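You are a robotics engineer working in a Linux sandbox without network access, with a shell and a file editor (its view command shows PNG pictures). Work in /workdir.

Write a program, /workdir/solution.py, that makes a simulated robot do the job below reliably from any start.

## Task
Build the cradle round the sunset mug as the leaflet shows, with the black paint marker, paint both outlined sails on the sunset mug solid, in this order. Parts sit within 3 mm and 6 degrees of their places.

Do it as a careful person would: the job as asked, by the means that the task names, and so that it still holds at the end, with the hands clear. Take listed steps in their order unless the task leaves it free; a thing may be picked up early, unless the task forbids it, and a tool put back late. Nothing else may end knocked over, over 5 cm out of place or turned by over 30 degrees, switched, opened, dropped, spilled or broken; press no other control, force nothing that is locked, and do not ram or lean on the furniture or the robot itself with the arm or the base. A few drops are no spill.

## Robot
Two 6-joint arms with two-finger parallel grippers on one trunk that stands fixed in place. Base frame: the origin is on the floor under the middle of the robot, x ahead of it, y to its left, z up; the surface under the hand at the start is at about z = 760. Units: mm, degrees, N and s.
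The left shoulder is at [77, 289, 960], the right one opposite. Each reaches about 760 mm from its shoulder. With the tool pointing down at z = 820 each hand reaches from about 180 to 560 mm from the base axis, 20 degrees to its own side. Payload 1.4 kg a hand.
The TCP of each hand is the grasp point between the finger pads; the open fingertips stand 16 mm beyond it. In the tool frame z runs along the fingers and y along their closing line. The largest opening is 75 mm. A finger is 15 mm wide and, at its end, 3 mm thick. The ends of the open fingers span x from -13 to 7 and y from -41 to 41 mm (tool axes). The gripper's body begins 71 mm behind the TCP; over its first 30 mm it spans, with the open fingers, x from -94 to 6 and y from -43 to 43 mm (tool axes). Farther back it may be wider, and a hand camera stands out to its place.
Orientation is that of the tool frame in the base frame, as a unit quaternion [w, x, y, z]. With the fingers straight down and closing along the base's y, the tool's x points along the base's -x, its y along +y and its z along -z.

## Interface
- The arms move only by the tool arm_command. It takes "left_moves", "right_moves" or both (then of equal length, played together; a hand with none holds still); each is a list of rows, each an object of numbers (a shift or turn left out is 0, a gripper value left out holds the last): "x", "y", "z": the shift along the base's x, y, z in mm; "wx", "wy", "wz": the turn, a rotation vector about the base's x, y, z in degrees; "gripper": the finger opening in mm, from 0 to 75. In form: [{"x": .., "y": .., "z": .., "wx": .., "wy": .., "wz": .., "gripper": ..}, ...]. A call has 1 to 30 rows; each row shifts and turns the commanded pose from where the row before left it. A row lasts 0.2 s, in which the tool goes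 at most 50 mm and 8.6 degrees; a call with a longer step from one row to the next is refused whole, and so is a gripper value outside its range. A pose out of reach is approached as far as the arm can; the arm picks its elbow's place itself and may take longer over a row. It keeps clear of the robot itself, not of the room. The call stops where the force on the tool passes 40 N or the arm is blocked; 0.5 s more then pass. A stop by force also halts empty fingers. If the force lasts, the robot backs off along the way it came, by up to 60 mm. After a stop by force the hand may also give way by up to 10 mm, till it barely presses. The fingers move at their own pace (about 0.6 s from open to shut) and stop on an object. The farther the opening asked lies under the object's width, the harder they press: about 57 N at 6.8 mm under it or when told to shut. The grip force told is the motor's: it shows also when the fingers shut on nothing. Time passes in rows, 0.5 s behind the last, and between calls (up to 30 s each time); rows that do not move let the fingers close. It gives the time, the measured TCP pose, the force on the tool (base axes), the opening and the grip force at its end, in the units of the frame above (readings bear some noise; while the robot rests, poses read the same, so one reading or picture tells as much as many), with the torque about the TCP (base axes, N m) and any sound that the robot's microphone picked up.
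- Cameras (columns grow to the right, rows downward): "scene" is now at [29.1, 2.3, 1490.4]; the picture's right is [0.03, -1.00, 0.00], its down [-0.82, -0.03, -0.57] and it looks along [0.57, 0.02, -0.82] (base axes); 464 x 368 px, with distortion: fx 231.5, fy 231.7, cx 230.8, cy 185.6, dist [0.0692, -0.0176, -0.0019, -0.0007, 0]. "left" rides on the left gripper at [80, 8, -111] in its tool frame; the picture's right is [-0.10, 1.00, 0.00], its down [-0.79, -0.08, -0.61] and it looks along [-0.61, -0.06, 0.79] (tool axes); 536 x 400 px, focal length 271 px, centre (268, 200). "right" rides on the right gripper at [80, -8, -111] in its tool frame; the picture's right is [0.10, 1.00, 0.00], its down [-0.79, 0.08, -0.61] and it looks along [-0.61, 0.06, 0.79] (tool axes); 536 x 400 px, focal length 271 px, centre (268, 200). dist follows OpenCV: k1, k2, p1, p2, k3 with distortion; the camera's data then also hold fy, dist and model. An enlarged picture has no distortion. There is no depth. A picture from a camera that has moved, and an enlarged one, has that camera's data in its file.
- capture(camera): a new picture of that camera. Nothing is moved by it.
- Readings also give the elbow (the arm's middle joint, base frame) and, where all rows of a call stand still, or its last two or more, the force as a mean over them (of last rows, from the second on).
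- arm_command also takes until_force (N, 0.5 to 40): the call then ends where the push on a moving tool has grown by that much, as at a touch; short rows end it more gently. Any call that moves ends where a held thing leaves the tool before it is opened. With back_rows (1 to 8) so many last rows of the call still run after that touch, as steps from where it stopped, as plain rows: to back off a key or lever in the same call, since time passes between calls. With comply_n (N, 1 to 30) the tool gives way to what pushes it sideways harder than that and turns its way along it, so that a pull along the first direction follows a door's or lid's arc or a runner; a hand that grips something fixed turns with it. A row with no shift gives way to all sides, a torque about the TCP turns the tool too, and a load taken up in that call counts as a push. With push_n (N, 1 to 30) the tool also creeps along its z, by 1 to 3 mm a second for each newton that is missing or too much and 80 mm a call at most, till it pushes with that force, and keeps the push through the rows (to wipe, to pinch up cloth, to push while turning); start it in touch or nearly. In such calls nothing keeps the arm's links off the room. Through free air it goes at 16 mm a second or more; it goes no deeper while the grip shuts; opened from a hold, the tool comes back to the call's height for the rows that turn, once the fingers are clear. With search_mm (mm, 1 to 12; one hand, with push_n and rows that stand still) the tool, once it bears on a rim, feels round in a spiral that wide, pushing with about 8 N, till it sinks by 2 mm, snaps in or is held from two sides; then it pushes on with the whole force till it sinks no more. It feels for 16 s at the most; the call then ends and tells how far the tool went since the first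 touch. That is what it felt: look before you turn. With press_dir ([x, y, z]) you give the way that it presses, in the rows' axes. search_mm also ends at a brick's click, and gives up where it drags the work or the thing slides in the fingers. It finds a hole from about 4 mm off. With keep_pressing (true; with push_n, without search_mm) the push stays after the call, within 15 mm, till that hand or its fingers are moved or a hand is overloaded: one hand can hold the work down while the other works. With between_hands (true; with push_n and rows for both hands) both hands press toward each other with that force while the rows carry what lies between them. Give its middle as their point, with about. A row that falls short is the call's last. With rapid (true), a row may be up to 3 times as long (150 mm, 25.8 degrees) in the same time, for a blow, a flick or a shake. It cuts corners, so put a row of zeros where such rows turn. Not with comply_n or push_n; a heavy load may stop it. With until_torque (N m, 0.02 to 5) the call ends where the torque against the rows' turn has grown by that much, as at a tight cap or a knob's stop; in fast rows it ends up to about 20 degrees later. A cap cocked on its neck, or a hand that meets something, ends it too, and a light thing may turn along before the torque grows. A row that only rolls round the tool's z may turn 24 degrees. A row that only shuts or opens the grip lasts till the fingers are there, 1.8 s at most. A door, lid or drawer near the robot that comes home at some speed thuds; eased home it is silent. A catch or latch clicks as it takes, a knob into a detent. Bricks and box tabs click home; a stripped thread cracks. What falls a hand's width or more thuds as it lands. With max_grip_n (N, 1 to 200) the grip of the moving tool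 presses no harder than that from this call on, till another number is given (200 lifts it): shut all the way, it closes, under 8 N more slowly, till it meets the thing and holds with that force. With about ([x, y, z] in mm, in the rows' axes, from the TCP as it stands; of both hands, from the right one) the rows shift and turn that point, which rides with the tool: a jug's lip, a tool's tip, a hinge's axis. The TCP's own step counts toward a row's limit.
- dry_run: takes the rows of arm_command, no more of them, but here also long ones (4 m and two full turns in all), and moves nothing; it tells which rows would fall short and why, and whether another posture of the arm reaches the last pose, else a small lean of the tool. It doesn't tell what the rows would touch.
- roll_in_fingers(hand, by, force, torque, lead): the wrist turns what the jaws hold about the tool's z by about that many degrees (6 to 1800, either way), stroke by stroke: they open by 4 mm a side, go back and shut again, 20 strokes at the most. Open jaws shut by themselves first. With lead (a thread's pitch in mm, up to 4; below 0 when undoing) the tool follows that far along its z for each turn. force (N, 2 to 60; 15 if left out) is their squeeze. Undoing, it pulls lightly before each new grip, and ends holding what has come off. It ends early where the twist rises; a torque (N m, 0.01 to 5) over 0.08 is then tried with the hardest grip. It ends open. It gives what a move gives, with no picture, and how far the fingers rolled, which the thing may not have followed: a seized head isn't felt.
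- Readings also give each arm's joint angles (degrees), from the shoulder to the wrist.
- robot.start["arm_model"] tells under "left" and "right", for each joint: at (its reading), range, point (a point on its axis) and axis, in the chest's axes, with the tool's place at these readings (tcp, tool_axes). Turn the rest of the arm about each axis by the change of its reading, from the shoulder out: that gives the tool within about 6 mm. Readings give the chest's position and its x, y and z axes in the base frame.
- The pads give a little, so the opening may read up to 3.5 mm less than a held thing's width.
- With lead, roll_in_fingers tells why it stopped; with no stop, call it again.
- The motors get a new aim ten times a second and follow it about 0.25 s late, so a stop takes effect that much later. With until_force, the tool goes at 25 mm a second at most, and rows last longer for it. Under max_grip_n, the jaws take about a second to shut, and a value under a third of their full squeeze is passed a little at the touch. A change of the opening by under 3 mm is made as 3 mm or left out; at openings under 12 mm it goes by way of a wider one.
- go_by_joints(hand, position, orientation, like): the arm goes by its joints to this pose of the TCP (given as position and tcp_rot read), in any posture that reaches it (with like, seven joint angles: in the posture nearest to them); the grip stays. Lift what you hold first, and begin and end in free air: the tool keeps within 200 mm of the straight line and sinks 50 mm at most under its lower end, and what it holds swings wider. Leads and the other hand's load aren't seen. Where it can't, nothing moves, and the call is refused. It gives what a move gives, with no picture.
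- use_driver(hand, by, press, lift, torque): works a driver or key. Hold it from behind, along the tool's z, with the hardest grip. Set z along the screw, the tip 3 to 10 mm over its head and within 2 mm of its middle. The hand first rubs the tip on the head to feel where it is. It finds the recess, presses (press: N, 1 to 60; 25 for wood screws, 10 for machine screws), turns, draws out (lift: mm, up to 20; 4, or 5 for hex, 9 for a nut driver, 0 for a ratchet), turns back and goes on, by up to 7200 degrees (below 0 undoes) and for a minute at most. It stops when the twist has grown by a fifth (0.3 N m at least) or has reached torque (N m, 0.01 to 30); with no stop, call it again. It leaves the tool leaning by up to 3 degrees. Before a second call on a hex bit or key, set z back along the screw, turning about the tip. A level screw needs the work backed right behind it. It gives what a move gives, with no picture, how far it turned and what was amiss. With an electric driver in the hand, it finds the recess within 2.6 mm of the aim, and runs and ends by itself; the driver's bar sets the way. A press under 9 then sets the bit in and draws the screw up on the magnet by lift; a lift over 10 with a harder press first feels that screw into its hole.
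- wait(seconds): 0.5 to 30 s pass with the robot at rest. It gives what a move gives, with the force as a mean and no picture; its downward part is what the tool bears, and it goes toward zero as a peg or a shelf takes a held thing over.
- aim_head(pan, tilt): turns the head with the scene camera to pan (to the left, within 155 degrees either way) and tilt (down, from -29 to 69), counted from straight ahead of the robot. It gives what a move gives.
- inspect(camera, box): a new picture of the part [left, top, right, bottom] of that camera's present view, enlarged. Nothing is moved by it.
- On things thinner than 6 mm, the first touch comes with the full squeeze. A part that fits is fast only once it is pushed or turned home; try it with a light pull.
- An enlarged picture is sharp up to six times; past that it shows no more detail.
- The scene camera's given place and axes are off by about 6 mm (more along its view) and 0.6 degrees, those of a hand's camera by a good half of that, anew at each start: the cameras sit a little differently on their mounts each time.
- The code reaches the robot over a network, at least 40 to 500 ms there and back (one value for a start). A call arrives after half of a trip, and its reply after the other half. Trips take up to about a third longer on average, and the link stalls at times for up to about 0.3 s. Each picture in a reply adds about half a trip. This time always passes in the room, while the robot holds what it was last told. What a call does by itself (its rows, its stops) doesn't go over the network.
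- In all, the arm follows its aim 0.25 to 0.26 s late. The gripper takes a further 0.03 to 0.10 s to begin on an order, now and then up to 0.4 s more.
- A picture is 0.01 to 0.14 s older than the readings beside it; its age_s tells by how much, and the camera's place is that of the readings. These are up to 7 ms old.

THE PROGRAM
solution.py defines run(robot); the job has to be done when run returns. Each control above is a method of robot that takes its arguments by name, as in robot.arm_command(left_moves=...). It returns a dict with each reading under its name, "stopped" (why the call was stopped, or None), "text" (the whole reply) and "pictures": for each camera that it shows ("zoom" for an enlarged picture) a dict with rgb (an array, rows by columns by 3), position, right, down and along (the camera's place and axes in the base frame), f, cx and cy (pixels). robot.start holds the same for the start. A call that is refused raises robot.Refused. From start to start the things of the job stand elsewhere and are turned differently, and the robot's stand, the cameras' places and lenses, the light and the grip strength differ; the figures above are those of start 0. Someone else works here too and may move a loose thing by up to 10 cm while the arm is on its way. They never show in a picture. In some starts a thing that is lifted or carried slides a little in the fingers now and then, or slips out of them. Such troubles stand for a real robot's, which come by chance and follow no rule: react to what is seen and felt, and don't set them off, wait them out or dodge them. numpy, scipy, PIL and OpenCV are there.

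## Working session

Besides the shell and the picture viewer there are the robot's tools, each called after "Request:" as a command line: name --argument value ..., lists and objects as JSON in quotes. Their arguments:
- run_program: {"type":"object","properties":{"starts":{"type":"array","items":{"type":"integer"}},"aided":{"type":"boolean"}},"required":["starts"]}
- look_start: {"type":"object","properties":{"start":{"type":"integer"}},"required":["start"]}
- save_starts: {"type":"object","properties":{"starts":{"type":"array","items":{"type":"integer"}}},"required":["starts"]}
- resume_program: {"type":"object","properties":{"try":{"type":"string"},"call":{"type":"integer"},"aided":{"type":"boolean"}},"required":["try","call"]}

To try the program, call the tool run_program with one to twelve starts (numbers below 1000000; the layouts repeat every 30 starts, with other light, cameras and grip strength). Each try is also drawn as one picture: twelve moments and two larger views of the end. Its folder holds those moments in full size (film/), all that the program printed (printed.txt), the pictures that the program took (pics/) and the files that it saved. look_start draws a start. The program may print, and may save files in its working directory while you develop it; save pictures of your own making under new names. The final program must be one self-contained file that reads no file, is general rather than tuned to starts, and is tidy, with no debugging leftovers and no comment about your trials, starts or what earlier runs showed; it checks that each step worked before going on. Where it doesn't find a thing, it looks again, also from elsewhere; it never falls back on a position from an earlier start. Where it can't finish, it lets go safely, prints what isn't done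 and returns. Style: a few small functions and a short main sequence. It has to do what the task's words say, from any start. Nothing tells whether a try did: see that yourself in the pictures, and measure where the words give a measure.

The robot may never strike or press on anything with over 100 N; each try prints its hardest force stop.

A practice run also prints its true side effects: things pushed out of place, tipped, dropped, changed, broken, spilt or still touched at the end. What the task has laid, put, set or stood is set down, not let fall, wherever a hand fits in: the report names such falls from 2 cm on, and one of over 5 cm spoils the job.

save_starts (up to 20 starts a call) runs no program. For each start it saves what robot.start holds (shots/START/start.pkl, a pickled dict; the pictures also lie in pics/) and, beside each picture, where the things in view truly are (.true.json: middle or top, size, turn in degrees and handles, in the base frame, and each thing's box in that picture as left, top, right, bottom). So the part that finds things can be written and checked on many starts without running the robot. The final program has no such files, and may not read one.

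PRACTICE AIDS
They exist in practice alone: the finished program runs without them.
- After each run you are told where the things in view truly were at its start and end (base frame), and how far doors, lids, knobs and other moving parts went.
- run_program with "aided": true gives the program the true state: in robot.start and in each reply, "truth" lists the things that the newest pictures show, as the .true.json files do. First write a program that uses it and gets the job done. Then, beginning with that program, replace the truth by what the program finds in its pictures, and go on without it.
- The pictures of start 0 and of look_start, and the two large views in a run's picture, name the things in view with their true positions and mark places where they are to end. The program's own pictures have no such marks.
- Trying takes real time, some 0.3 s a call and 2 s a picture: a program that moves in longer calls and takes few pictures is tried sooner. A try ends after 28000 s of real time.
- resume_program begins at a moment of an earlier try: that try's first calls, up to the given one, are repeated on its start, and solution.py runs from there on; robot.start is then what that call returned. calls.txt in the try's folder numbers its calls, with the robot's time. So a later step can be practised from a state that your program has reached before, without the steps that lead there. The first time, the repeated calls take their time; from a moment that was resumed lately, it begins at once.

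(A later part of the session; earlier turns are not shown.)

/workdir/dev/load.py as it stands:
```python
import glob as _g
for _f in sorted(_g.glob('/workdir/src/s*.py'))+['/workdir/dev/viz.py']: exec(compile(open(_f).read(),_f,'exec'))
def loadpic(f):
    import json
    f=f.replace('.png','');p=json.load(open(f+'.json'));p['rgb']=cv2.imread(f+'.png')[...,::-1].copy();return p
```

```bash
cd /workdir; cat src/s6_plan.py src/s9_main.py
```

```text
# ---------------------------------------------------------------- planning

Plan = namedtuple("Plan", "cost arm thing grip put final")
HOVER, SET_DOWN_COST = 14, 3
MARKER_PLACE, SPARE_PLACES = (330, -510), [(310, 0), (330, 300)]
WORK_REACH = 330
BASE_MARKS = np.vstack([rect(146, 170, 22 * Z), ring(80, 22 * Z, 4)])


def room(poses, points, obstacles, enough=30):
    """For each pose, how far each of its points is from the nearest obstacle."""
    placed = (points @ poses[:, :3, :3].transpose(0, 2, 1) + spot(poses)[:, None]).reshape(-1, 3)
    free = np.full(len(placed), float(enough))
    low, high = placed.min(0) - enough, placed.max(0) + enough
    for other in obstacles:
        if (other.corners.max(0) > low).all() and (other.corners.min(0) < high).all():
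            free = np.minimum(free, other.kind.distance(apply(inv(other.pose), placed), enough))
    return free.reshape(len(poses), -1)


def heights(poses, points):
    return poses[:, 2, :3] @ points.T + poses[:, 2, 3:] - TABLE


def tool_costs(arm, poses, openings, obstacles, thin=1):
    """Strain plus a cost for being cramped; infinite where the hand would hit something."""
    costs, openings = arm.strain(poses).ravel(), np.broadcast_to(openings, poses.shape[:-2]).ravel()
    flat = poses.reshape(-1, 4, 4)
    for opening in np.unique(openings):
        points = np.vstack([hand_points(min(opening, 75)), fingertips(opening - 12)])
        play = np.minimum(.03 * norm(points - (0, 0, 16), axis=1), 6)
        index = np.flatnonzero((costs < 4) & (openings == opening))
        for part in np.array_split(index, 1 + len(index) // 1500):
            free = (heights(flat[part], points) - play + np.where(points[:, 2] > 0, 8, 2)).min(1)
            free[heights(flat[part], fingertips(0)).min(1) < -2.5] = -1
            if (free > 0).any():
                around = (room(flat[part[free > 0]], points[::thin], obstacles, 20) - play[::thin]).min(1)
                free[free > 0] = np.minimum(free[free > 0] + 3, around)
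            costs[part] += np.where(free > 0, 2.5 * np.exp(-free.clip(0) / 3), np.inf)
    return np.where(arm.strain(flat) < 4, costs, np.inf).reshape(poses.shape[:-2])


def grip_costs(arms, kind, tools, obstacles, way_out=35 * Z, thin=1):
    """For each row of tool poses, one for each grip of a kind: their costs with the first arm, then with the next."""
    return np.hstack([tool_costs(arm, tools, kind.grips.width + 12, obstacles, thin) + kind.grips.cost / 2 +
                      arm.strain(shift(way_out) @ tools) / 9 + arm.distrust(tools) for arm in arms])


def blindness(cameras, mark, things):
    """For each pose of a hand's camera, whether it fails to see the mark."""
    q = np.einsum("nij,ni->nj", cameras[:, :3, :3], mark - spot(cameras))
    blind = (abs(q[:, :2]) > q[:, 2:] * (.95, .7)).any(1)
    for thing in things:
        blind |= thing.kind.hides(apply(inv(thing.pose), mark), apply(inv(thing.pose), spot(cameras)), 0)
    return blind


def seat_costs(arms, bench, thing, step):
    """The cost of seating a thing with each hold, and the pose it would then get. Only the last arm seats."""
    kind, base = thing.kind, bench.the(BASE)
    places = bench.the(step.host).pose @ step.place @ kind.twins
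    tools = places[:, None] @ kind.grips.hold
    costs = grip_costs(arms[-1:], kind, tools, bench.obstacles(thing), base.pose[:3, :3] @ step.away + (step.depth + HOVER + 10) * Z)
    possible, others = np.isfinite(costs), bench.but(thing, base)
    cameras = tools[possible] @ arms[-1].camera
    costs[possible] += blindness(cameras, spot(places[0]), others)
    for mark in apply(base.pose, BASE_MARKS):
        costs[possible] += .25 * blindness(cameras, mark, others + [Thing(kind, places[0])])
    costs = np.pad(costs, ((0, 0), (costs.shape[1], 0)), constant_values=np.inf)
    return 2 * costs.min(0), places[costs.argmin(0)]


def free_spot(bench, thing, liked):
    """A clear place on the table near the liked one."""
    spots = np.array([shift(x, y, TABLE + 5) for x in range(270, 520, 20) for y in range(-540, 460, 20)])
    free = room(spots, np.zeros((1, 3)), bench.obstacles(thing), 70 + thing.kind.radius)[:, 0]
    return spot(spots[np.argmax(free - .3 * norm(spot(spots)[:, :2] - liked, axis=1))]) - 5 * Z


def resting_poses(bench, thing):
    """Poses in which a thing can be set down; the flat pad also tilted as it is."""
    kind = thing.kind
    places = [free_spot(bench, thing, liked) for liked in ([MARKER_PLACE] if kind is MARKER else SPARE_PLACES)]
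    rests = kind.rests + [moved_to(thing.pose, 0)] * (kind is PAD and not kind.steady(thing.pose))
    return np.array([shift(place - apply(rest, kind.corners)[:, 2].min() * Z) @ yaw @ rest
                     for place, rest, yaw in product(places, rests, yaws(120 if kind is PEG else 30))])


def plan_move(arms, bench, thing, final_costs, places, first=None, change_cost=0, by_table=True, direct=True):
    """The first pick and put of the cheapest way to get a thing into a hold with a finite final cost."""
    kind, grips, obstacles = thing.kind, thing.kind.grips, bench.obstacles(thing)
    picks = grip_costs(arms, kind, (thing.pose @ kind.twins)[:, None] @ grips.pick, obstacles)
    picks += np.repeat([0 if arm is first else change_cost for arm in arms], len(grips.pick))
    onward, final = final_costs, np.full(len(final_costs), direct)
    if by_table and not (direct and (picks + final_costs).min() < SET_DOWN_COST + final_costs.min() + 1):
        rests = resting_poses(bench, thing)[:, None] @ kind.twins
        puts, repicks = (np.array([grip_costs(arms, kind, poses[:, None] @ tools, obstacles, thin=4) for poses in rests])
                         for tools in (grips.hold, grips.pick))
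        for _ in range(4):
            by_rest = puts.min(1) + SET_DOWN_COST + (repicks.min(1) + onward).min(1, keepdims=True)
            onward = np.minimum(final_costs, by_rest.min(0))
        final &= final_costs <= onward
        onward, rest = np.where(final, final_costs, by_rest.min(0)), by_rest.argmin(0)
        places = np.where(final[:, None, None], places, rests[rest, puts.argmin(1)[rest, range(len(rest))]])
    twin, hold = np.unravel_index((picks + onward).argmin(), picks.shape)
    hand, k = divmod(hold, len(grips.pick))
    grip = Grip(kind.twins[twin] @ grips.pick[k], kind.twins[twin] @ grips.hold[k], grips.width[k], grips.cost[k])
    return Plan(picks[twin, hold] + onward[hold], arms[hand], thing, grip, places[hold] @ inv(kind.twins[twin]), final[hold])


def raised(arm, joints, height):
    """Joint angles that put the tool higher: straight up where the arm can, else by its shoulder."""
    higher = shift(height * Z) @ arm.pose_at(joints)
    if np.isfinite(arm.strain(higher)):
        return arm.joints(higher)
    return joints - (0, np.degrees(height / norm(spot(higher) - arm.shoulder)), 0, 0, 0, 0)


def spare_room(arm, route, points, obstacles):
    """By how much a route keeps more than a safe distance; near its ends it need not beat them."""
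    poses = np.array([arm.pose_at(q) for a, b in zip(route, route[1:]) for q in np.linspace(a, b, arm.steps(a, b, 14))])
    free = np.minimum(room(poses, points, obstacles, 20), heights(poses, points)).min(1)
    wanted = [free[end] - 1 + .12 * norm(spot(poses) - spot(poses[end]), axis=1) - 2 for end in (0, -1)]
    return (free - np.minimum(14, np.minimum(*wanted))).min()


def travel(arm, bench, goal, least_room=-6, **gripper):
    """Goes to a pose on the lowest route that is clear of everything."""
    start, end = arm.joints(arm.pose), arm.joints(goal)
    points = hand_points(max(arm.opening, gripper.get("gripper", 0)))
    if arm.held:
        points = np.vstack([points, apply(arm.held.pose, arm.held.kind.points)])
    best = (least_room, None)
    for up, down in sorted(product((0, 25, 55, 90, 130, 170), repeat=2), key=lambda lifts: sum(lifts) + max(lifts)):
        route = [start] + [raised(arm, q, lift) for q, lift in ((start, up), (end, down)) if lift] + [end]
        best = max(best, (spare_room(arm, route, points, bench.obstacles()), route), key=lambda b: b[0])
        if best[0] > 0:
            break
    if best[1] is None:
        raise Setback(f"no clear way for the {arm.side} hand")
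    arm.follow(*(Leg(q, 18 if arm.held else 28) for q in best[1][1:]), **gripper)
    arm.learn(end)


def work_place(arm, bearing):
    """A pose of the base in which the arm reaches all seats: the mug will lie across its reach."""
    return shift(*arm.shoulder[:2], TABLE) @ turn("z", bearing) @ shift(WORK_REACH * X) @ turn("z", 90)


def drag_route(arm, bench, tool, turning):
    """Poses through which the base turns into a clear work place, or the end of one stroke toward it."""
    base, obstacles = bench.the(BASE), bench.obstacles(bench.the(BASE))
    points = np.vstack([BASE.points, apply(tool, hand_points(10)[::4])])
    bearings = np.arange(-20, 21, 2)
    ends = np.array([work_place(arm, b) for b in bearings])
    end = ends[np.argmax(room(ends, points, obstacles, 60).min(1) - abs(bearings))]
    end, best = end if turning else moved_to(base.pose, spot(end) + 30 * X), (0, None)
    for aside in range(-60, 61, 15):
        via = shift(aside * Y) @ between(base.pose, end, 2)[0]
        poses = np.array(between(base.pose, via, 14) + between(via, end, 14))
        if np.isfinite(arm.strain(poses @ tool)).all():
            free = room(poses, points, obstacles, 45).min(1)
            stroke = poses[abs(norm(spot(poses) - spot(base.pose), axis=1) - 70).argmin()]
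            best = max(best, (free.min() + free.mean() / 3 - abs(aside) / 20, [via, end] if turning else [stroke]), key=lambda b: b[0])
    if best[1] is None:
        raise Setback("no clear way for the cradle base")
    return best[1]


# ---------------------------------------------------------------- the job

def clear_hands(arms, bench):
    for arm in arms:
        if arm.held and arm.opening > 3:
            put_aside(arm, bench)
        elif arm.held or arm.squeeze > 5:
            let_go(arm)
        park(arm, bench)


def persist(arms, bench, stages, moves):
    """Looks at the table and makes a move in the first stage that is not done, till all are."""
    trouble = "it took too many moves"
    for _ in range(moves):
        try:
            clear_hands(arms, bench)
            bench.survey()
            if all(stage(arms, bench) for stage in stages):
                return
        except (Setback, bench.robot.Refused) as setback:
            trouble = setback
            print("Trying again:", setback)
    raise Setback(trouble)


def calibrate(arms, bench):
    for arm in arms:
        if not arm.zero.any():
            examine(arm, bench, in_sight(bench, BASE)[0])
            park(arm, bench)
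    return True


def ready_marker(arms, bench):
    """Lays the marker out of the base's way, turned so that it can be taken nib first later."""
    if norm(spot(in_sight(bench, MARKER)[0].pose)[:2] - MARKER_PLACE) < 80:
        return True
    take_marker(arms, bench, False)


def run(robot):
    arms, bench = [Arm(robot, side) for side in SIDE], Bench(robot)
    robot.aim_head(pan=0, tilt=60)
    undone = "the cradle is not complete and the sails are not painted"
    try:
        persist(arms, bench, (calibrate, ready_marker, fetch_base, add_part), 60)
        undone = "the sails are not painted solid"
        persist(arms, bench, (add_part, centre_mug, Sails().paint), 20)
        print("The cradle is built and both sails are painted solid.")
    except Setback as trouble:
        print(f"Not done: {undone} ({trouble}).")
    with suppress(Setback, robot.Refused):
        clear_hands(arms, bench)
```

```bash
cd /workdir; for d in runs/04[4-8]_* runs/052_* runs/053_*; do if [ -f $d/log.txt ]; then echo "$d base-miss $(grep -c 'missed the cradle base' $d/log.txt) left $(grep -c 'SETBACK.*held thing left' $d/log.txt) all $(grep -c SETBACK $d/log.txt) g9 $(grep -c 'grasped [89]\.' $d/log.txt) g42 $(grep -c 'grasped 42' $d/log.txt)"; fi; done
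```

```text
runs/044_start60 base-miss 0 left 0 all 3 g9 3 g42 1
runs/044_start64 base-miss 0 left 0 all 1 g9 5 g42 1
runs/044_start65 base-miss 0 left 0 all 0 g9 5 g42 1
runs/044_start67 base-miss 0 left 0 all 0 g9 5 g42 1
runs/044_start70 base-miss 0 left 0 all 2 g9 4 g42 1
runs/044_start80 base-miss 0 left 0 all 1 g9 4 g42 1
runs/044_start81 base-miss 0 left 0 all 13 g9 3 g42 1
runs/044_start86 base-miss 0 left 0 all 13 g9 3 g42 1
runs/045_start111 base-miss 0 left 0 all 1 g9 3 g42 1
runs/045_start116 base-miss 0 left 0 all 0 g9 3 g42 1
runs/045_start62 base-miss 0 left 0 all 0 g9 4 g42 1
runs/045_start66 base-miss 0 left 0 all 0 g9 3 g42 1
runs/045_start68 base-miss 0 left 0 all 0 g9 3 g42 1
runs/045_start71 base-miss 0 left 0 all 0 g9 3 g42 1
runs/045_start72 base-miss 0 left 0 all 13 g9 2 g42 1
runs/045_start74 base-miss 0 left 0 all 1 g9 4 g42 1
runs/046_start103 base-miss 0 left 0 all 0 g9 3 g42 1
runs/046_start109 base-miss 0 left 0 all 0 g9 3 g42 1
runs/046_start72 base-miss 0 left 0 all 0 g9 5 g42 1
runs/046_start75 base-miss 0 left 0 all 0 g9 3 g42 1
runs/046_start77 base-miss 0 left 0 all 0 g9 3 g42 1
runs/046_start78 base-miss 0 left 0 all 1 g9 4 g42 1
runs/046_start82 base-miss 0 left 0 all 0 g9 3 g42 1
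runs/046_start84 base-miss 0 left 0 all 0 g9 2 g42 1
runs/046_start85 base-miss 0 left 0 all 0 g9 3 g42 2
runs/046_start87 base-miss 0 left 0 all 0 g9 1 g42 0
runs/046_start88 base-miss 0 left 0 all 0 g9 3 g42 1
runs/046_start93 base-miss 0 left 0 all 0 g9 4 g42 1
runs/047_start93 base-miss 0 left 0 all 0 g9 0 g42 0
runs/048_start103 base-miss 0 left 0 all 0 g9 3 g42 1
runs/048_start123 base-miss 0 left 0 all 1 g9 4 g42 1
runs/048_start75 base-miss 0 left 0 all 0 g9 3 g42 1
runs/048_start77 base-miss 0 left 1 all 1 g9 3 g42 1
runs/048_start84 base-miss 0 left 0 all 0 g9 3 g42 1
runs/048_start85 base-miss 0 left 0 all 1 g9 3 g42 1
runs/048_start87 base-miss 0 left 1 all 1 g9 2 g42 1
runs/048_start92 base-miss 0 left 0 all 0 g9 5 g42 1
runs/052_start138 base-miss 0 left 0 all 1 g9 7 g42 1
runs/052_start139 base-miss 0 left 0 all 1 g9 3 g42 1
runs/052_start140 base-miss 0 left 0 all 13 g9 4 g42 1
runs/052_start141 base-miss 0 left 0 all 1 g9 3 g42 1
runs/052_start142 base-miss 0 left 0 all 1 g9 3 g42 1
runs/052_start143 base-miss 0 left 0 all 1 g9 3 g42 1
runs/052_start144 base-miss 0 left 0 all 0 g9 2 g42 1
runs/052_start145 base-miss 0 left 0 all 2 g9 3 g42 1
runs/053_start146 base-miss 0 left 0 all 0 g9 3 g42 1
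runs/053_start147 base-miss 0 left 0 all 0 g9 2 g42 1
runs/053_start148 base-miss 0 left 0 all 0 g9 3 g42 1
runs/053_start149 base-miss 0 left 0 all 4 g9 4 g42 1
runs/053_start159 base-miss 0 left 0 all 3 g9 3 g42 1
runs/053_start170 base-miss 0 left 0 all 0 g9 4 g42 1
runs/053_start189 base-miss 0 left 0 all 0 g9 2 g42 1
runs/053_start200 base-miss 6 left 3 all 9 g9 6 g42 2
```

```bash
cd /workdir; cat src/s2_shapes.py; cat dev/t75.py
```

```text
# ---------------------------------------------------------------- shapes

Solid = namedtuple("Solid", "corners planes paint")
Grip = namedtuple("Grip", "pick hold width cost")  # the tool in a thing's frame, before and after lifting it
HANDLE = [50 * X + r * turn("y", np.clip(105 - 15 * k, -95, 95))[:3, 0] for k, r in
          enumerate((30.8, 31.5, 33.1, 33.5, 33, 31.8, 30.3, 29.1, 29, 29.8, 31.4, 33.3, 34.5, 34.2, 33.6))]


def ring(r, at, n=24):
    a = np.arange(n) * 2 * np.pi / n
    return np.c_[r * np.cos(a), r * np.sin(a), 0 * a] + at


def rect(w, h, at, r=0):
    corners = np.array([(1, 1, 0), (-1, 1, 0), (-1, -1, 0), (1, -1, 0)]) * (w / 2 - r, h / 2 - r, 0) + at
    return np.vstack([np.roll(ring(r, c, 12), -3 * k, 0)[:4] for k, c in enumerate(corners)]) if r else corners


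def block(w, h, z0, z1, x=0, y=0):
    return [rect(w, h, (x, y, z)) for z in (z0, z1)]


def cushion(w, h, z0, z1, r):
    arc = [(r - r * np.cos(a), r * np.sin(a) + .05) for a in np.radians([0, 30, 60, 90])]
    levels = [(z0 + d, k) for d, k in arc] + [(z1 - d, k) for d, k in arc[::-1]]
    return [rect(w - 2 * (r - k), h - 2 * (r - k), (0, 0, z), k) for z, k in levels]


def lathe(profile, n=24):
    return [ring(r, (0, 0, z), n) for r, z in profile]


def solids_of(loft, paint):
    """A loft (a stack of outlines) as convex pieces; paint is one for all, or one for each piece."""
    hulls = [ConvexHull(np.vstack(pair)) for pair in zip(loft, loft[1:])]
    if isinstance(paint, str):
        whole = ConvexHull(np.vstack(loft))
        hulls = [whole] if whole.volume < 1.001 * sum(h.volume for h in hulls) else hulls
        paint = [paint] * len(hulls)
    return [Solid(h.points[h.vertices], np.unique(h.equations.round(4), axis=0), p.split()[0]) for h, p in zip(hulls, paint)]


def edges_of(loft):
    """Rows of: both ends, the normals of the faces to the right and left, and whether the edge is sharp."""
    a = np.array(loft, float)
    b = np.roll(a, -1, 1)
    walls = unit(np.cross(b[1:] - a[:-1], a[1:] - b[:-1]))
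    first, last = (unit(np.cross(a[k], b[k]).sum(0)) + 0 * a[:1] for k in (0, -1))
    faces = np.vstack([-first, walls, last])
    rows = np.vstack([np.dstack(e).reshape(-1, 12) for e in
                      ((a, b, faces[:-1], faces[1:]), (a[:-1], a[1:], walls, np.roll(walls, 1, 1)))])
    return np.c_[rows, (rows[:, 6:9] * rows[:, 9:]).sum(1) < .6]


def border(line, normals, paints):
    """A line on a surface as edges, with the paints to its right."""
    normals = (normals + 0 * line)[1:]
    return np.c_[line[:-1], line[1:], normals, normals, np.ones(len(normals))], paints.split()


def hole(rim, paint):
    return border(np.vstack([rim, rim[0]]), Z, paint)


def along_edges(edges, step):
    """Evenly spaced points on edges, with their directions and their edges' last columns."""
    run = edges[:, 3:6] - edges[:, :3]
    ends = np.cumsum(norm(run, axis=1))
    at = np.arange(step / 2, ends[-1], step)
    i = np.searchsorted(ends, at)
    return np.c_[edges[i, 3:6] - unit(run[i]) * (ends[i] - at)[:, None], unit(run[i]), edges[i, -1]]


class Shape:
    """Painted lofts, and borders that show on their faces."""

    def __init__(self, lofts, borders=()):
        self.lofts, self.borders = lofts, borders
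        self.solids = [s for loft, paint in lofts for s in solids_of(loft, paint)]
        self.paints = sorted({s.paint for s in self.solids})
        groups = [(edges_of(loft), " ".join(np.unique(paint)).split()) for loft, paint in lofts] + list(borders)
        self.edges = np.vstack([np.c_[edges, np.full(len(edges), k)] for k, (edges, _) in enumerate(groups)])
        self.edge_paints = [paints for _, paints in groups]
        self.corners = np.vstack([s.corners for s in self.solids])
        self.low, self.high = self.corners.min(0), self.corners.max(0)
        self.radius = norm(self.corners, axis=1).max()
        self.slop = 2 if "blue" in self.paints else .8

    def carrying(self, other, places):
        """One shape of this and of another at each of these places."""
        return Shape(self.lofts + [(apply(T, loft), paint) for T in places for loft, paint in other.lofts], self.borders)

    def distance(self, points, enough=30):
        """How far the points lie outside, up to enough."""
        out = np.full(len(points), float(enough))
        near = np.flatnonzero(((points > self.low - enough) & (points < self.high + enough)).all(1))
        for part, solid in product(np.array_split(near, 1 + len(near) // 20000), self.solids):
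            out[part] = np.minimum(out[part], (points[part] @ solid.planes[:, :3].T + solid.planes[:, 3]).max(1))
        return out

    def skin(self, step):
        """Points on the edges and faces, about step apart."""
        points = [self.corners, along_edges(self.edges, step / 2)[:, :3]]
        blend = np.array([w for w in product(range(13), repeat=3) if sum(w) == 12]) / 12
        points += [(blend @ s.corners[ConvexHull(s.corners).simplices]).reshape(-1, 3) for s in self.solids]
        points = np.vstack(points)
        return points[np.unique(np.floor(points / step), axis=0, return_index=True)[1]]

    def hides(self, eye, points, margin):
        hidden = np.zeros(len(points), bool)
        for solid in self.solids:
            rate = (points - eye) @ solid.planes[:, :3].T + 1e-9
            at = (margin - solid.planes @ np.r_[eye, 1]) / rate
            hidden |= np.where(rate < 0, at, 0).max(1) < np.where(rate > 0, at, 1).min(1)
        return hidden

    def outline(self, eye, step):
        """Points on the edges that show from eye, each with a face in view to the right of its direction."""
        sight = eye - self.edges[:, :3]
        right, left = ((unit(sight) * self.edges[:, k:k + 3]).sum(1) for k in (6, 9))
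        edges = self.edges.copy()
        edges[left > right, :6] = np.roll(edges[left > right, :6], 3, 1)
        outline = along_edges(edges[(right * left < 0) | (np.maximum(right, left) * edges[:, 12] > .2)], step)
        return outline[~self.hides(eye, outline[:, :3], -.15)]


def pinches(axis, width, points, depths=(5, 9, 12.5), angles=range(0, 360, 10)):
    """Grips that close along axis on these points; the shallower they are, the more they cost."""
    axis = unit(np.array(axis, float))
    ahead = -Z if abs(axis[2]) < .01 else -Y
    tools = [(frame(sign * axis, ahead, p) @ turn("y", a) @ shift(0, 0, -depth), depth)
             for sign, p, depth, a in product((1, -1), points, depths, angles)]
    return [Grip(T, T, width, (depth / 12) ** 4) for T, depth in tools]


class Kind(Shape):
    """A shape with the ways it rests, the turns that leave it unchanged and the ways to hold it."""

    def __init__(self, name, lofts, borders=(), rests=((0, 0),), twins=yaws(360), grips=(), weight=0.):
        super().__init__(lofts, borders)
        self.name, self.twins, self.weight = name, np.array(twins), weight
        self.rests = [turn("xyz", *angles) for angles in rests]
        self.grips = Grip(*(np.array([g[k] for g in grips]) for k in range(4)))
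        self.points = self.skin(6 + self.radius / 10)

    def steady(self, poses):
        """Whether it can stay in these poses without leaning on anything."""
        return (poses[..., 2, :3] @ np.vstack([rest[2, :3] @ self.twins[:, :3, :3] for rest in self.rests]).T).max(-1) > .99


def mug_lofts():
    foot = [(34.7 + 6.3 * np.sin(a), -41.2 - 6.3 * np.cos(a)) for a in np.radians([0, 30, 60, 90])]
    body = lathe(foot + [(41, -5), (41, 30), (41, 45.7), (40.4, 47.1), (39, 47.7)], 48)
    handle = [at + ring(1, 0, 12)[:, :2] @ (3.8 * unit(at - 50 * X), 6.6 * Y) for at in HANDLE]
    return [(body, ["white"] * 3 + ["blue", "sunset", "red", "blue", "blue"]), (handle, "blue")]


def mug_borders():
    """The foot ring, the lip, and the print's lower end, horizon and side."""
    out, around = (np.array([turn("z", a)[:3, 0] for a in np.linspace(end, 360 - end, 40)]) for end in (50, 0))
    return [border(35.8 * around - 47.5 * Z, -Z, "pale"), border(32.2 * around[::-1] - 47.5 * Z, -Z, "pale"),
            border(41 * around[::-1] + 45.7 * Z, around[::-1], "blue"),
            border(39 * out[::-1] - 45.7 * Z, unit(out[::-1] - Z), "blue"), border(41 * out[:22] - 7.8 * Z, out[:22], "blue"),
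            border(41 * out[0] + np.outer((-41, 45.7), Z), out[0], "blue sunset red amber")]


def handle_pinches():
    """Upright fingers get deepest on the sloping handle; it turns into line with them as it is lifted."""
    def rolled(tool, k, roll):
        return shift(HANDLE[k]) @ turn("z", roll) @ shift(-HANDLE[k]) @ tool
    return [Grip(rolled(g.pick, k, roll), rolled(g.hold, k, -3) @ shift(-3 * Z), 9, shallow + 3 * (7 - k) ** 2 + (a / 22) ** 4)
            for k, (roll, shallow), a in product((4, 5, 6, 7), ((0, 20), (13, 2), (21, 0)), range(-49, 50, 7))
            for g in pinches(np.cross(Y, HANDLE[k + 1] - HANDLE[k - 1]), 9, [HANDLE[k]], [10.5], [a])]


def peg_pinches():
    """Grips near the upper end, but none in which the hand's camera sees the peg end on."""
    return [Grip(g.pick @ shift(-aside * X), g.hold @ shift(-aside * X), 14, g.cost + aside / 3) for aside in (0, 2.5)
            for g in pinches(Y, 14, [(0, 0, 23)], (6, 12.5)) if g.hold[1, 1] > 0 and abs(g.hold[2, :3] @ SIGHT) < .95]


def vee_lofts():
    def slab(low, high):
        return [[(x, -8, low(z)), (x, 8, low(z)), (x, 8, high(z)), (x, -8, high(z))] for x, z in ((-33, 22), (0, 0), (33, 22))]
    return [(slab(lambda z: -22, lambda z: z - 2.2), "brown"), (slab(lambda z: z - 2.2, lambda z: z), "amber brown")]


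BASE = Kind("cradle base", [(block(146, 170, 4, 22), "amber")],
            [hole(rim + 22 * Z, "amber") for rim in
             (rect(17.6, 67.6, (-29, 7, 0)), rect(17.6, 67.6, (31, 7, 0)), rect(51.6, 25.6, (-12, -63, 0)),
              ring(7.8, (-56.8, 7, 0)), ring(7.8, (56.8, 7, 0)), ring(7.8, (-31, 64, 0)))],
            grips=pinches(Y, 9.2, [(-12, -80.4, 21)], [12], range(-40, 41, 10)) + pinches(X, 42.4, [(1, 3, 18.5)], [12], (-20, 0, 20)))
SOCKET = shift(-153, 0, 21)  # where the board keeps the cork pad
BOARD = Kind("ware board", [(block(350, 100, 4, 10), "pale"), (block(122, 32, 9, 20, 104), "amber"),
                            (block(32, 60, 9, 17, SOCKET[0, 3]), "amber")])
MUG = Kind("sunset mug", mug_lofts(), mug_borders(), rests=[(90, 0, -26), (-90, 0, 26)], grips=handle_pinches(), weight=3.3)
PEG = Kind("stop peg", [(lathe([(6, -32), (7, -31), (7, 31), (6, 32)]), "red")], rests=[(0, 0), (90, 0)],
           twins=[turn("x", flip) @ T for flip in (0, 180) for T in yaws(15)], grips=peg_pinches())
VEE = Kind("vee block", vee_lofts(), rests=[(0, 0), (90, 0), (0, 90), (180, 0)], twins=yaws(180),
           grips=pinches(X, 66, [(0, 0, 9)]) + pinches(Y, 16, [(0, 0, -6), (21, 0, 4)]))
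REST = Kind("hand rest", [(block(24, 50, -33, 33), "brown")],
            [hole(rect(15.6, 37.6, 33 * Z), "brown"), border(rect(24, 50, 18 * Z)[[0, 1, 2, 3, 0]], (X, Y, -X, -Y, X), "brown")],
            rests=[(0, 0), (90, 0), (0, 90), (180, 0)], twins=yaws(180), weight=.5,
            grips=[g for axis, width in ((X, 24), (Y, 50)) for g in pinches(axis, width, [(0, 0, 21), (0, 0, -15)])])
PAD = Kind("cork pad", [(cushion(26, 54, -3, 11, 2.8), "amber dusky"), (block(12.4, 36, -11, -2), "amber dusky")],
           rests=[(0, 0), (0, 49), (0, 90), (180, 0)], twins=yaws(180),
           grips=pinches(Y, 54, [(0, 0, 5)]) + pinches(X, 26, [(0, 0, 5)]) + pinches(Z, 22, [(0, 0, 0)]))
MARKER = Kind("black paint marker",
              [(lathe([(5.2, -64.5), (6.25, -63.5), (6.25, 31.5)], 16), "black"),
               (lathe([(4.9, 30), (4.9, 43.2), (4.1, 43.5), (4.1, 48.9), (2.7, 49.2), (2.3, 59.7)], 16), "white"),
               (lathe([(1.6, 58.7), (1.55, 61.4), (1.1, 63.8), (.45, 65)], 16), "black")],
              rests=[(0, 90)], twins=yaws(180), grips=pinches(Y, 12, [(0, 0, 8)], [11], range(0, 360, 5)))


class Step:
    """A part's place on its host, how deep it sinks there, the side it comes from, and how far off it may seem."""

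    def __init__(self, kind, host, place, depth, away, play=4.5):
        self.kind, self.host, self.place, self.depth, self.away, self.play = kind, host, place, depth, away, play


LEAFLET = [Step(VEE, BASE, shift(31, 7, 35) @ turn("z", 90), 9, (0, 0, 0)),
           Step(VEE, BASE, shift(-29, 7, 35) @ turn("z", 90), 9, (0, 0, 0)),
           Step(PEG, BASE, shift(-31, 64, 45), 9, (0, 10, 0)),
           Step(MUG, BASE, frame(Z, X, (0, 7, 84)), 0, (0, 0, 25), 9),
           Step(PEG, BASE, shift(56.8, 7, 45), 9, (30, 0, 0)),
           Step(PEG, BASE, shift(-56.8, 7, 45), 9, (-30, 0, 0)),
           Step(REST, BASE, shift(-12, -63, 46) @ turn("z", 90), 9, (0, -15, 0)),
           Step(PAD, REST, shift(0, 0, 36), 8, (0, -15, 0))]
UNDER_MUG, (HANDLE_PEG, MUG_ON_VEES, FIRST_END_PEG) = LEAFLET[:3], LEAFLET[2:5]
BASE_WITH_VEES, BOARD_WITH_PAD = BASE.carrying(VEE, [step.place for step in LEAFLET[:2]]), BOARD.carrying(PAD, [SOCKET])

FINGER = [rect(x1 - x0, thick, ((x0 + x1) / 2, thick / 2, z)) for z, x0, x1, thick in
          ((-71, -94, 8, 22), (-50, -94, 8, 22), (-34, -53, 7.5, 16), (-12, -32, 7, 7.5), (16, -6, 6.5, 2.8))]
PALM = Shape([(block(100, 86, -110, -66, -44), "black")])
WRIST = Shape([(loft, "black") for loft in (block(104, 96, -110, -62, -44), block(60, 60, -240, -110, -44),
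                                            block(90, 30, -135, -119, 30), block(40, 46, -143, -103, 88))])
PLATE = Shape([(block(380, 900, 785, 878), "black")])


def fingers(opening, levels=FINGER):
    right = [level + (0, opening / 2, 0) for level in levels]
    return Shape([(right, "black"), ([level[::-1] * (1, -1, 1) for level in right], "black")])


class Thing:
    """A shape somewhere; seat is the leaflet's step in which it was seen to sit."""

    def __init__(self, kind, pose, lost=False):
        self.kind, self.pose, self.lost, self.seat = kind, pose, lost, None

    @property
    def corners(self):
        return apply(self.pose, self.kind.corners)


import sys,glob
exec(open('load.py').read())
ims=[]
for run,n in specs(sys.argv[2:]):
    im=cv2.imread(sorted(glob.glob(f'/workdir/runs/{run}/v{n:04d}_*'))[0])[...,::-1]
    if im.shape[1]>600: im=im[150:550,300:836]
    ims.append(im)
sheet(ims,int(sys.argv[1]))
```

```bash
cd /workdir/dev; ls ../runs/053_start200 | head -70 | tr '\n' ' '; python t75.py 3 53/200:47,50,67,70,87,90,125,128,203
```

```text
calls.txt chart0.png film film.png log.txt pics printed.txt rec.pkl snap0003.pkl snap0013e.pkl snap0017e.pkl snap0020e.pkl snap0038.pkl snap0047e.pkl snap0058.pkl snap0067e.pkl snap0078.pkl snap0087e.pkl snap0096.pkl snap0105e.pkl snap0116.pkl snap0125e.pkl snap0134.pkl snap0143e.pkl snap0153.pkl snap0162e.pkl snap0171.pkl snap0180e.pkl snap0190.pkl snap0199e.pkl snap0210.pkl snap0219e.pkl snap0229.pkl snap0238e.pkl snap0254.pkl snap0263e.pkl snap0273.pkl snap0282e.pkl snap0295.pkl snap0304e.pkl snap0336.pkl snap0345e.pkl snap0361.pkl snap0371e.pkl snap0396.pkl snap0406e.pkl snap0431.pkl snap0440e.pkl snap0474.pkl snap0537e.pkl snap0565.pkl snap0578e.pkl snap0608.pkl snap0617e.pkl snap0635.pkl snap0645e.pkl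 snap0674.pkl snap0700.pkl snap0710e.pkl snap0737.pkl snap0744.pkl snap0757e.pkl snap1797.pkl solution.py v0010_map.jpg v0013_exbase.jpg v0017_exbase.jpg v0020_exmarker.jpg v0023_marker.jpg v0029_marker.jpg 
```

```bash
cd /workdir; cat src/s3_vision.py
```

```text
# ---------------------------------------------------------------- pictures

# Each paint's range of hue, of saturation and of brightness, all from the logarithms of the colours.
PAINTS = {"pale": ((52, 85), (.09, .29), (-1, 9)), "amber": ((51.5, 68), (.3, .75), (-9, 9)),
          "brown": ((28, 51.5), (.17, .68), (-9, -.15)), "dusky": ((-15, 75), (.06, .68), (-9, -.55)),
          "red": ((-5, 28), (.55, 9), (-9, 9)), "pink": ((-15, 28), (.13, .55), (-9, 9)),
          "sunset": ((28, 88), (.55, 9), (-9, 9)), "blue": ((180, 230), (.25, 9), (-9, 9)),
          "black": ((-999, 999), (-9, .22), (-9, -.65)), "white": ((-999, 999), (-9, .1), (-.65, 9))}
FADED = {"brown": ("pink", "dusky"), "red": ("pink",)}  # what paints may look like in glare or shade


def band(values, low, high, soft):
    return np.clip(np.minimum(values - low, high - values) / soft + .5, 0, 1)


def table_colour(rgb, limit=999):
    """The middle one of the light, greyish colours that stay under limit."""
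    pixels = rgb.reshape(-1, 3)[::7].astype(np.float32) + 1
    pixels = pixels[pixels.max(1) < limit]
    grey = pixels[pixels.min(1) >= min(.8, (pixels.min(1) / (pixels.max(1) + 1)).max()) * pixels.max(1)]
    return np.median(grey[grey[:, 1] >= .7 * np.percentile(grey[:, 1], 85)], 0)


class View:
    """A picture, scaled so that the table is about 1, with its pinhole camera."""

    def __init__(self, image, pose, f, centre):
        self.image, self.pose, self.f, self.centre = image.astype(np.float32), pose, f, np.array(centre)
        self.eye, self.masks = spot(pose), {}

    @cached_property
    def light(self):
        return cv2.GaussianBlur(self.image ** 2.2, (0, 0), .7)

    @cached_property
    def tones(self):
        r, g, b = cv2.split(np.log(cv2.GaussianBlur(self.image, (0, 0), .8) + .04))
        return (np.degrees(np.arctan2(g - b, r - g)) + 60) % 360 - 60, np.hypot(r - g, g - b), r

    def paint(self, *names):
        """How surely each pixel shows one of these paints."""
        if names not in self.masks:
            masks = [[band(t, *limits, soft) for t, limits, soft in zip(self.tones, PAINTS[n], (5, .06, .2))] for n in names]
            self.masks[names] = np.prod(masks, 1).sum(0).clip(0, 1).astype(np.float32)
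        return self.masks[names]

    def faded(self, *names):
        return self.paint(*names, *(look for name in names for look in FADED.get(name, ())))

    def project(self, points):
        q = (points - self.eye) @ self.pose[:3, :3]
        return q[..., :2] / np.maximum(q[..., 2:], 5) * self.f + self.centre

    def ray(self, uv):
        flat = (np.asarray(uv) - self.centre) / self.f
        return flat @ self.pose[:3, :2].T + self.pose[:3, 2]

    def on_level(self, uv, z):
        ray = self.ray(uv)
        return self.eye + ray * (z - self.eye[2]) / ray[..., 2:]

    def inside(self, uv, margin=3):
        return ((uv > margin) & (uv < np.array(self.image.shape[1::-1]) - 1 - margin)).all(-1)

    def toward(self, point, pixel, size):
        """This picture as a small camera at the same place would see it, aimed at point."""
        ahead = unit(point - self.eye)
        pose = frame(unit(np.cross(ahead, self.pose[:3, 0])), ahead, self.eye)
        f, centre = norm(point - self.eye) / pixel, (size - 1) / 2
        rays = (np.dstack(np.meshgrid(range(size), range(size))) - centre) / f @ pose[:3, :2].T + ahead
        smooth = cv2.GaussianBlur(self.image, (0, 0), .3 * self.f / f + .1)
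        return View(sample(smooth, self.project(self.eye + 100 * rays)), pose, f, (centre, centre))

    def cover(self, things, paint=None, grow=1):
        """The pixels where the things show, or their parts of one paint."""
        mask = np.zeros(self.image.shape[:2], np.uint8)
        for thing in things:
            for solid in thing.kind.solids:
                if paint is None or solid.paint in (paint, "any"):
                    fill(mask, self.project(apply(thing.pose, solid.corners)), 1)
        return cv2.dilate(mask, disc(grow))


def picture_view(picture, pose=None, like=None):
    """A robot's picture as a View; like is a picture of the same camera that shows its colour cast."""
    if pose is None:
        ahead = unit(np.array(picture["along"]))
        pose = frame(unit(np.cross(ahead, picture["right"])), ahead, picture["position"])
    white = table_colour((like or picture)["rgb"], 240)
    rgb = picture["rgb"] * (white[1] / white)
    return View(rgb / max(table_colour(rgb)[1], np.percentile(rgb[..., 0], 70)), pose, picture["f"], (picture["cx"], picture["cy"]))


def enlarge(robot, camera, lens, points, margin):
    """A new picture of the part of a camera's view that holds these points, given in its own frame."""
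    size = np.array(lens["rgb"].shape[1::-1])
    low, high = ((points[:, :2] + m) / points[:, 2:].clip(20) * lens["f"] + (lens["cx"], lens["cy"]) for m in (-margin, margin))
    low, high = low.min(0).clip(0, size - 40), high.max(0).clip(40, size)
    if (high - low > .9 * size[0]).any():
        return robot.capture(camera=camera)["pictures"][camera]
    return robot.inspect(camera=camera, box=np.r_[low, high].astype(int).tolist())["pictures"]["zoom"]


def sample(image, uv):
    uv = uv.astype(np.float32)
    return cv2.remap(image, uv[..., 0], uv[..., 1], cv2.INTER_LINEAR, borderMode=cv2.BORDER_REPLICATE)


def disc(radius):
    return cv2.getStructuringElement(cv2.MORPH_ELLIPSE, (2 * radius + 1, 2 * radius + 1))


def fill(mask, uv, value):
    cv2.fillConvexPoly(mask, cv2.convexHull((uv.clip(-9000, 9000) * 8).astype(np.int32)), value, shift=3)


def shown_outline(shape, T, eye, step, others):
    outline = shape.outline(apply(inv(T), eye), step)
    for other in others:
        back, margin = inv(other.pose), -1 if other.kind in (BASE, BOARD) else 1
        outline = outline[~other.kind.hides(apply(back, eye), apply(back @ T, outline[:, :3]), margin)]
    return outline


def edges_across(view, uv, normal, reach, paints, groups):
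    """Offsets and strengths of the picture's edges along each normal that have the right paint behind them."""
    steps = np.arange(-reach - 3, reach + 4.)
    line = uv[:, None] + normal[:, None] * steps[:, None]
    light = sum(sample(view.light, line + side * normal[:, None, ::-1] * (1, -1)) for side in (-1.5, 0, 1.5)) / 3
    slope = norm(light[:, 3:-1] - light[:, 1:-3], axis=2)
    a, b, c = slope[:, :-2], slope[:, 1:-1], slope[:, 2:]
    offset = steps[3:-3] + np.clip(.5 * (a - c) / np.minimum(a - 2 * b + c, -1e-6), -.5, .5)
    tone = light ** .3
    strength = np.clip(norm(tone[:, 4:-2] - tone[:, 2:-4], axis=2) * 12 - .25, 0, 1)
    paint = sum(sample(view.faded(*paints[int(k)]), line) * (groups == k)[:, None] for k in np.unique(groups))
    return offset, strength * ((b >= a) & (b > c)) * (paint[:, :-6] * (1 - .4 * paint[:, 6:]) + .05)


def likely_steps(T, doubt, axes):
    """The nudges of T, as columns, that shift and turn it by doubt along and about these axes."""
    R = axes[:3, :3]
    return np.block([[R, np.radians(np.cross(R.T, spot(T) - spot(axes)).T)], [0 * R, R]]) * doubt


def fit(shape, start, view, slack, doubt, others=(), axes=None, guess=np.zeros(6)):
    """Moves a shape onto the picture's edges from up to slack away, beginning guess times its doubt off.

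    Returns the pose, and for each point of the outline whether an edge lies there."""
    steps = likely_steps(start, doubt, shift(spot(start)) if axes is None else axes)
    T, prior = nudge(start, steps @ guess), inv(steps @ steps.T)
    pixel = norm(spot(T) - view.eye) / view.f
    for reach in (np.geomspace(slack, shape.slop, 4) / pixel).clip(3).round():
        outline = shown_outline(shape, T, view.eye, 4 * pixel, others)
        points, runs, groups = np.hsplit(outline[view.inside(view.project(apply(T, outline[:, :3])))], (3, 6))
        if len(points) < 12:
            return start, np.zeros(1, bool)
        uv = view.project(apply(T, points))
        normal = unit(view.project(apply(T, points + .1 * runs)) - uv)[:, ::-1] * (1, -1)
        offset, strength = edges_across(view, uv, normal, reach, shape.edge_paints, groups[:, 0])
        for spread in reach * np.array([.6, .45, .3, .25]):
            seen = apply(T, points)
            q = apply(inv(view.pose), seen)
            miss = offset - ((view.project(seen) - uv) * normal).sum(1)[:, None]
            vote = strength * np.exp(-.5 * (miss / spread) ** 2)
            votes = vote.sum(1)
            J = np.c_[normal, -(normal * q[:, :2]).sum(1) / q[:, 2]] * (view.f / q[:, 2:]) @ view.pose[:3, :3].T
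            J = np.c_[J, np.radians(np.cross(seen - spot(T), J))]
            JW = J.T * votes / (votes + .15) / spread ** 2 * min(1, 80 / len(points))
            T = nudge(T, np.linalg.solve(JW @ J + prior, JW @ ((vote * miss).sum(1) / (votes + 1e-9)) - prior @ gap(T, start)))
    return T, votes > .1


def best_fit(shape, start, view, doubt, others, axes=None, tries=60):
    """Fits from wider and wider guesses till one is good; gives the share of edges found, and the pose."""
    best = (0, start)
    for k, guess in enumerate(np.random.default_rng(0).normal(size=(tries, 6)) * np.linspace(0, 3, tries)[:, None] ** .5):
        pose, hits = fit(shape, start, view, 2 + max(doubt[:3]) * (1 + k % 3), doubt, others, axes, guess)
        best = max(best, (hits.mean() - .004 * norm(gap(pose, start)), pose), key=lambda b: b[0])
        if best[0] > .88 - k / 200:
            break
    return best


def match_paints(kind, turns, view, near, slack, others, detail=1):
    """For each turn of a kind: how well its paints fit the picture within slack of near, and on which ray."""
    pixel, size = kind.radius / 22 / detail, 58 * detail
    play = int(slack / pixel) + 1
    small = view.toward(near, pixel, size + 2 * play)
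    masks = {p: (.4 * small.paint(p) + .6 * small.faded(p), small.cover(others, p).astype(np.float32)) for p in kind.paints}
    own = np.dstack([mask * (1 - .5 * taken) for mask, taken in masks.values()])
    stray = sum(mask * (1 - taken) for p, (mask, taken) in masks.items() if p != "white")
    scores, rays = [], []
    for T in turns:
        T, labels = moved_to(T, near), np.zeros((size, size), np.uint8)
        placed = [(apply(T, s.corners), kind.paints.index(s.paint) + 1) for s in kind.solids]
        for corners, label in sorted(placed, key=lambda s: -norm(s[0].mean(0) - view.eye)):
            fill(labels, small.project(corners) - play, label)
        body = (labels > 0).astype(np.float32)
        layers = (labels[..., None] == 1 + np.arange(len(kind.paints))).astype(np.float32)
        around = cv2.matchTemplate(stray, cv2.dilate(body, disc(4 * detail)) - body, cv2.TM_CCORR)
        _, score, _, at = cv2.minMaxLoc(cv2.matchTemplate(own, layers, cv2.TM_CCORR) / (body.sum() + around))
        scores.append(score)
        rays.append(small.ray(small.centre + at - play))
    return np.array(scores), unit(np.array(rays))


def best_distinct(kind, turns, scores, count):
    """Indices of the best scoring turns of a kind, no two of them alike."""
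    scores, chosen = scores.copy(), []
    while len(chosen) < count and scores.max() > 0:
        chosen.append(scores.argmax())
        scores[np.einsum("aij,bij->ab", turns[:, :3, :3], (turns[chosen[-1]] @ kind.twins)[:, :3, :3]).max(1) > 2.8] = 0
    return chosen
```

View /workdir/pics/m.png

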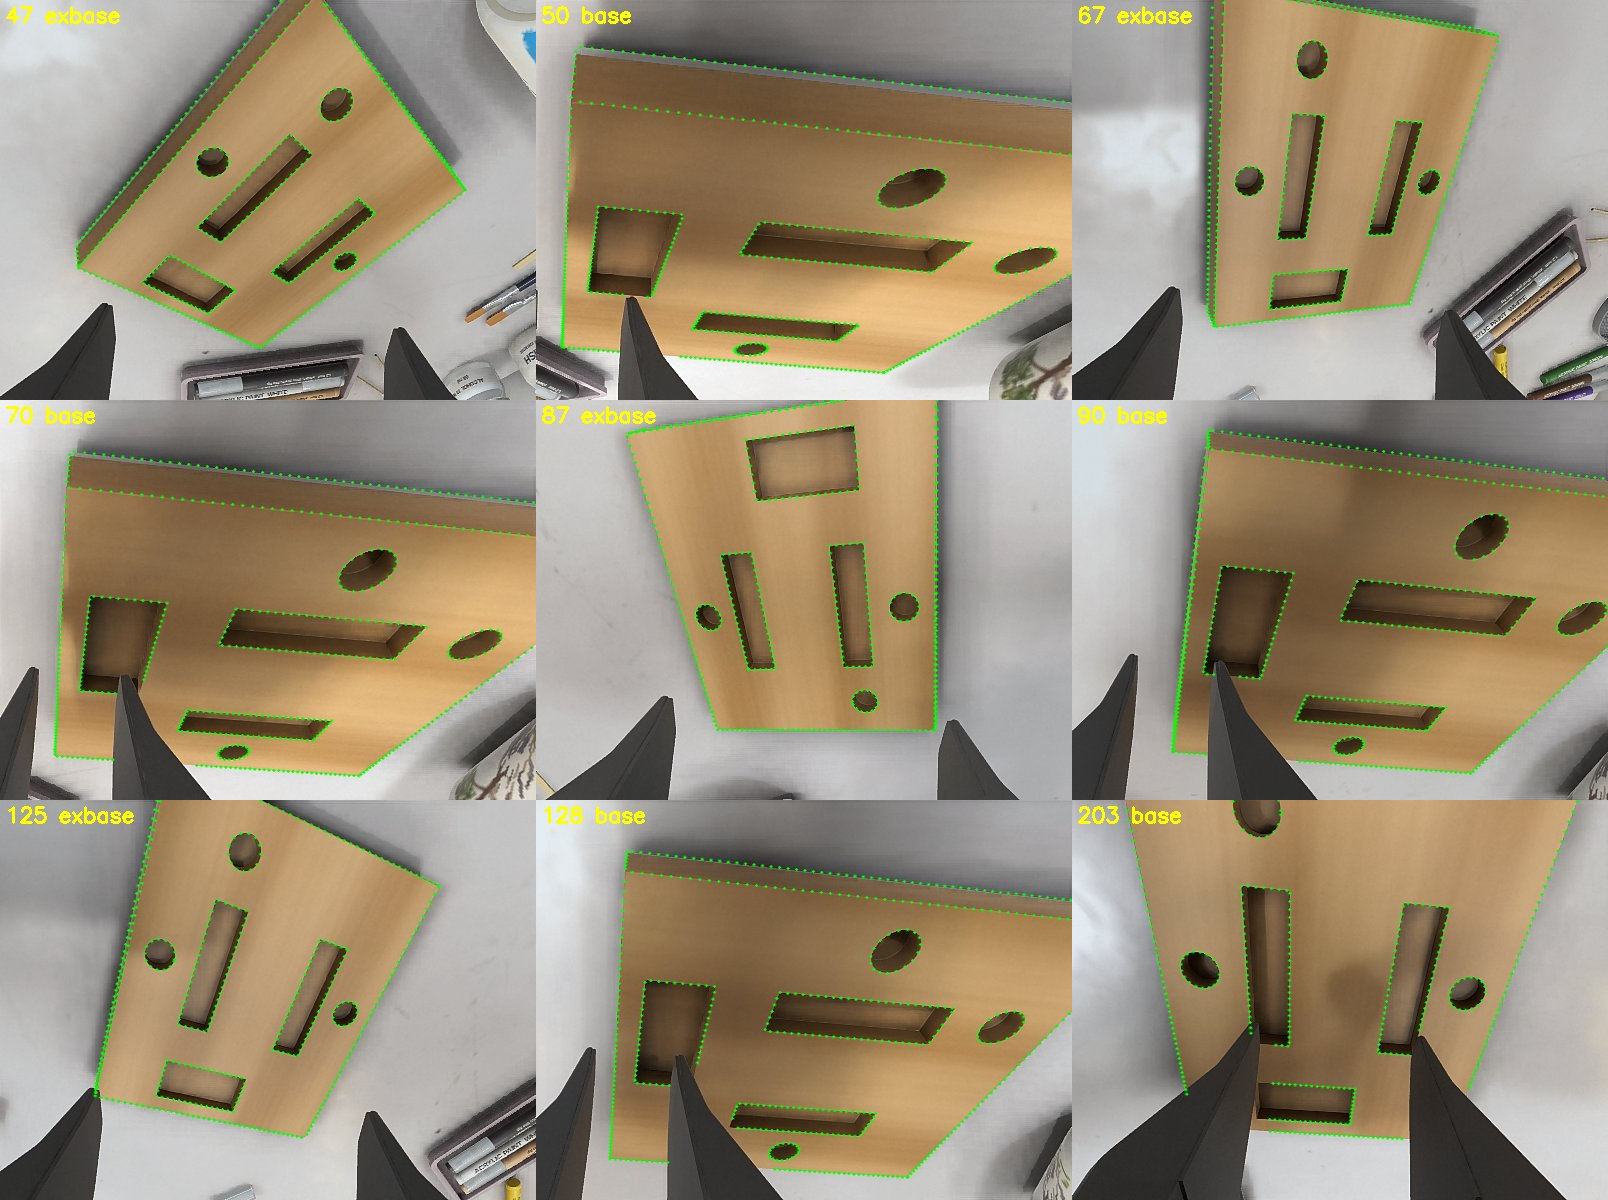

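```bash
cd /workdir/dev; cat load.py; cat mk.py; ls -t | head -30
```

```text
import glob as _g
for _f in sorted(_g.glob('/workdir/src/s*.py'))+['/workdir/dev/viz.py']: exec(compile(open(_f).read(),_f,'exec'))
def loadpic(f):
    import json
    f=f.replace('.png','');p=json.load(open(f+'.json'));p['rgb']=cv2.imread(f+'.png')[...,::-1].copy();return p
#!/usr/bin/env python3
# mk.py [key=value ...] [snap=path] [exp=file] | final
import sys,glob,base64
s=''.join(open(f).read() for f in sorted(glob.glob('/workdir/src/s*.py')))
if 'final' not in sys.argv:
    o=dict(a.split('=') for a in sys.argv[1:]);d={k:eval(v) for k,v in o.items() if k not in('snap','exp')}
    if 'snap' in o: d['state']=base64.b64encode(open(o['snap'],'rb').read()).decode()
    s=s.replace('#D ','')+open('/workdir/dev/hook.py').read()+(open(o['exp']).read() if 'exp' in o else '')+f'\nDEV = {d!r}\n'
else: s=''.join(l for l in s.splitlines(True) if '#D ' not in l)
open('/workdir/solution.py','w').write(s);compile(s,'s','exec')
e52.py
t79.py
t78.py
e51.py
t77.py
t76.py
t75.py
snap131.pkl
t74.py
e50.py
t73.py
t72.py
t71.py
t70.py
x_centre.py
hook.py
e.py
t67.py
t66.py
t65.py
t64.py
fin
t57.py
t63.py
t62.py
t61.py
t60.py
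t59.py
t58.py
cache
```

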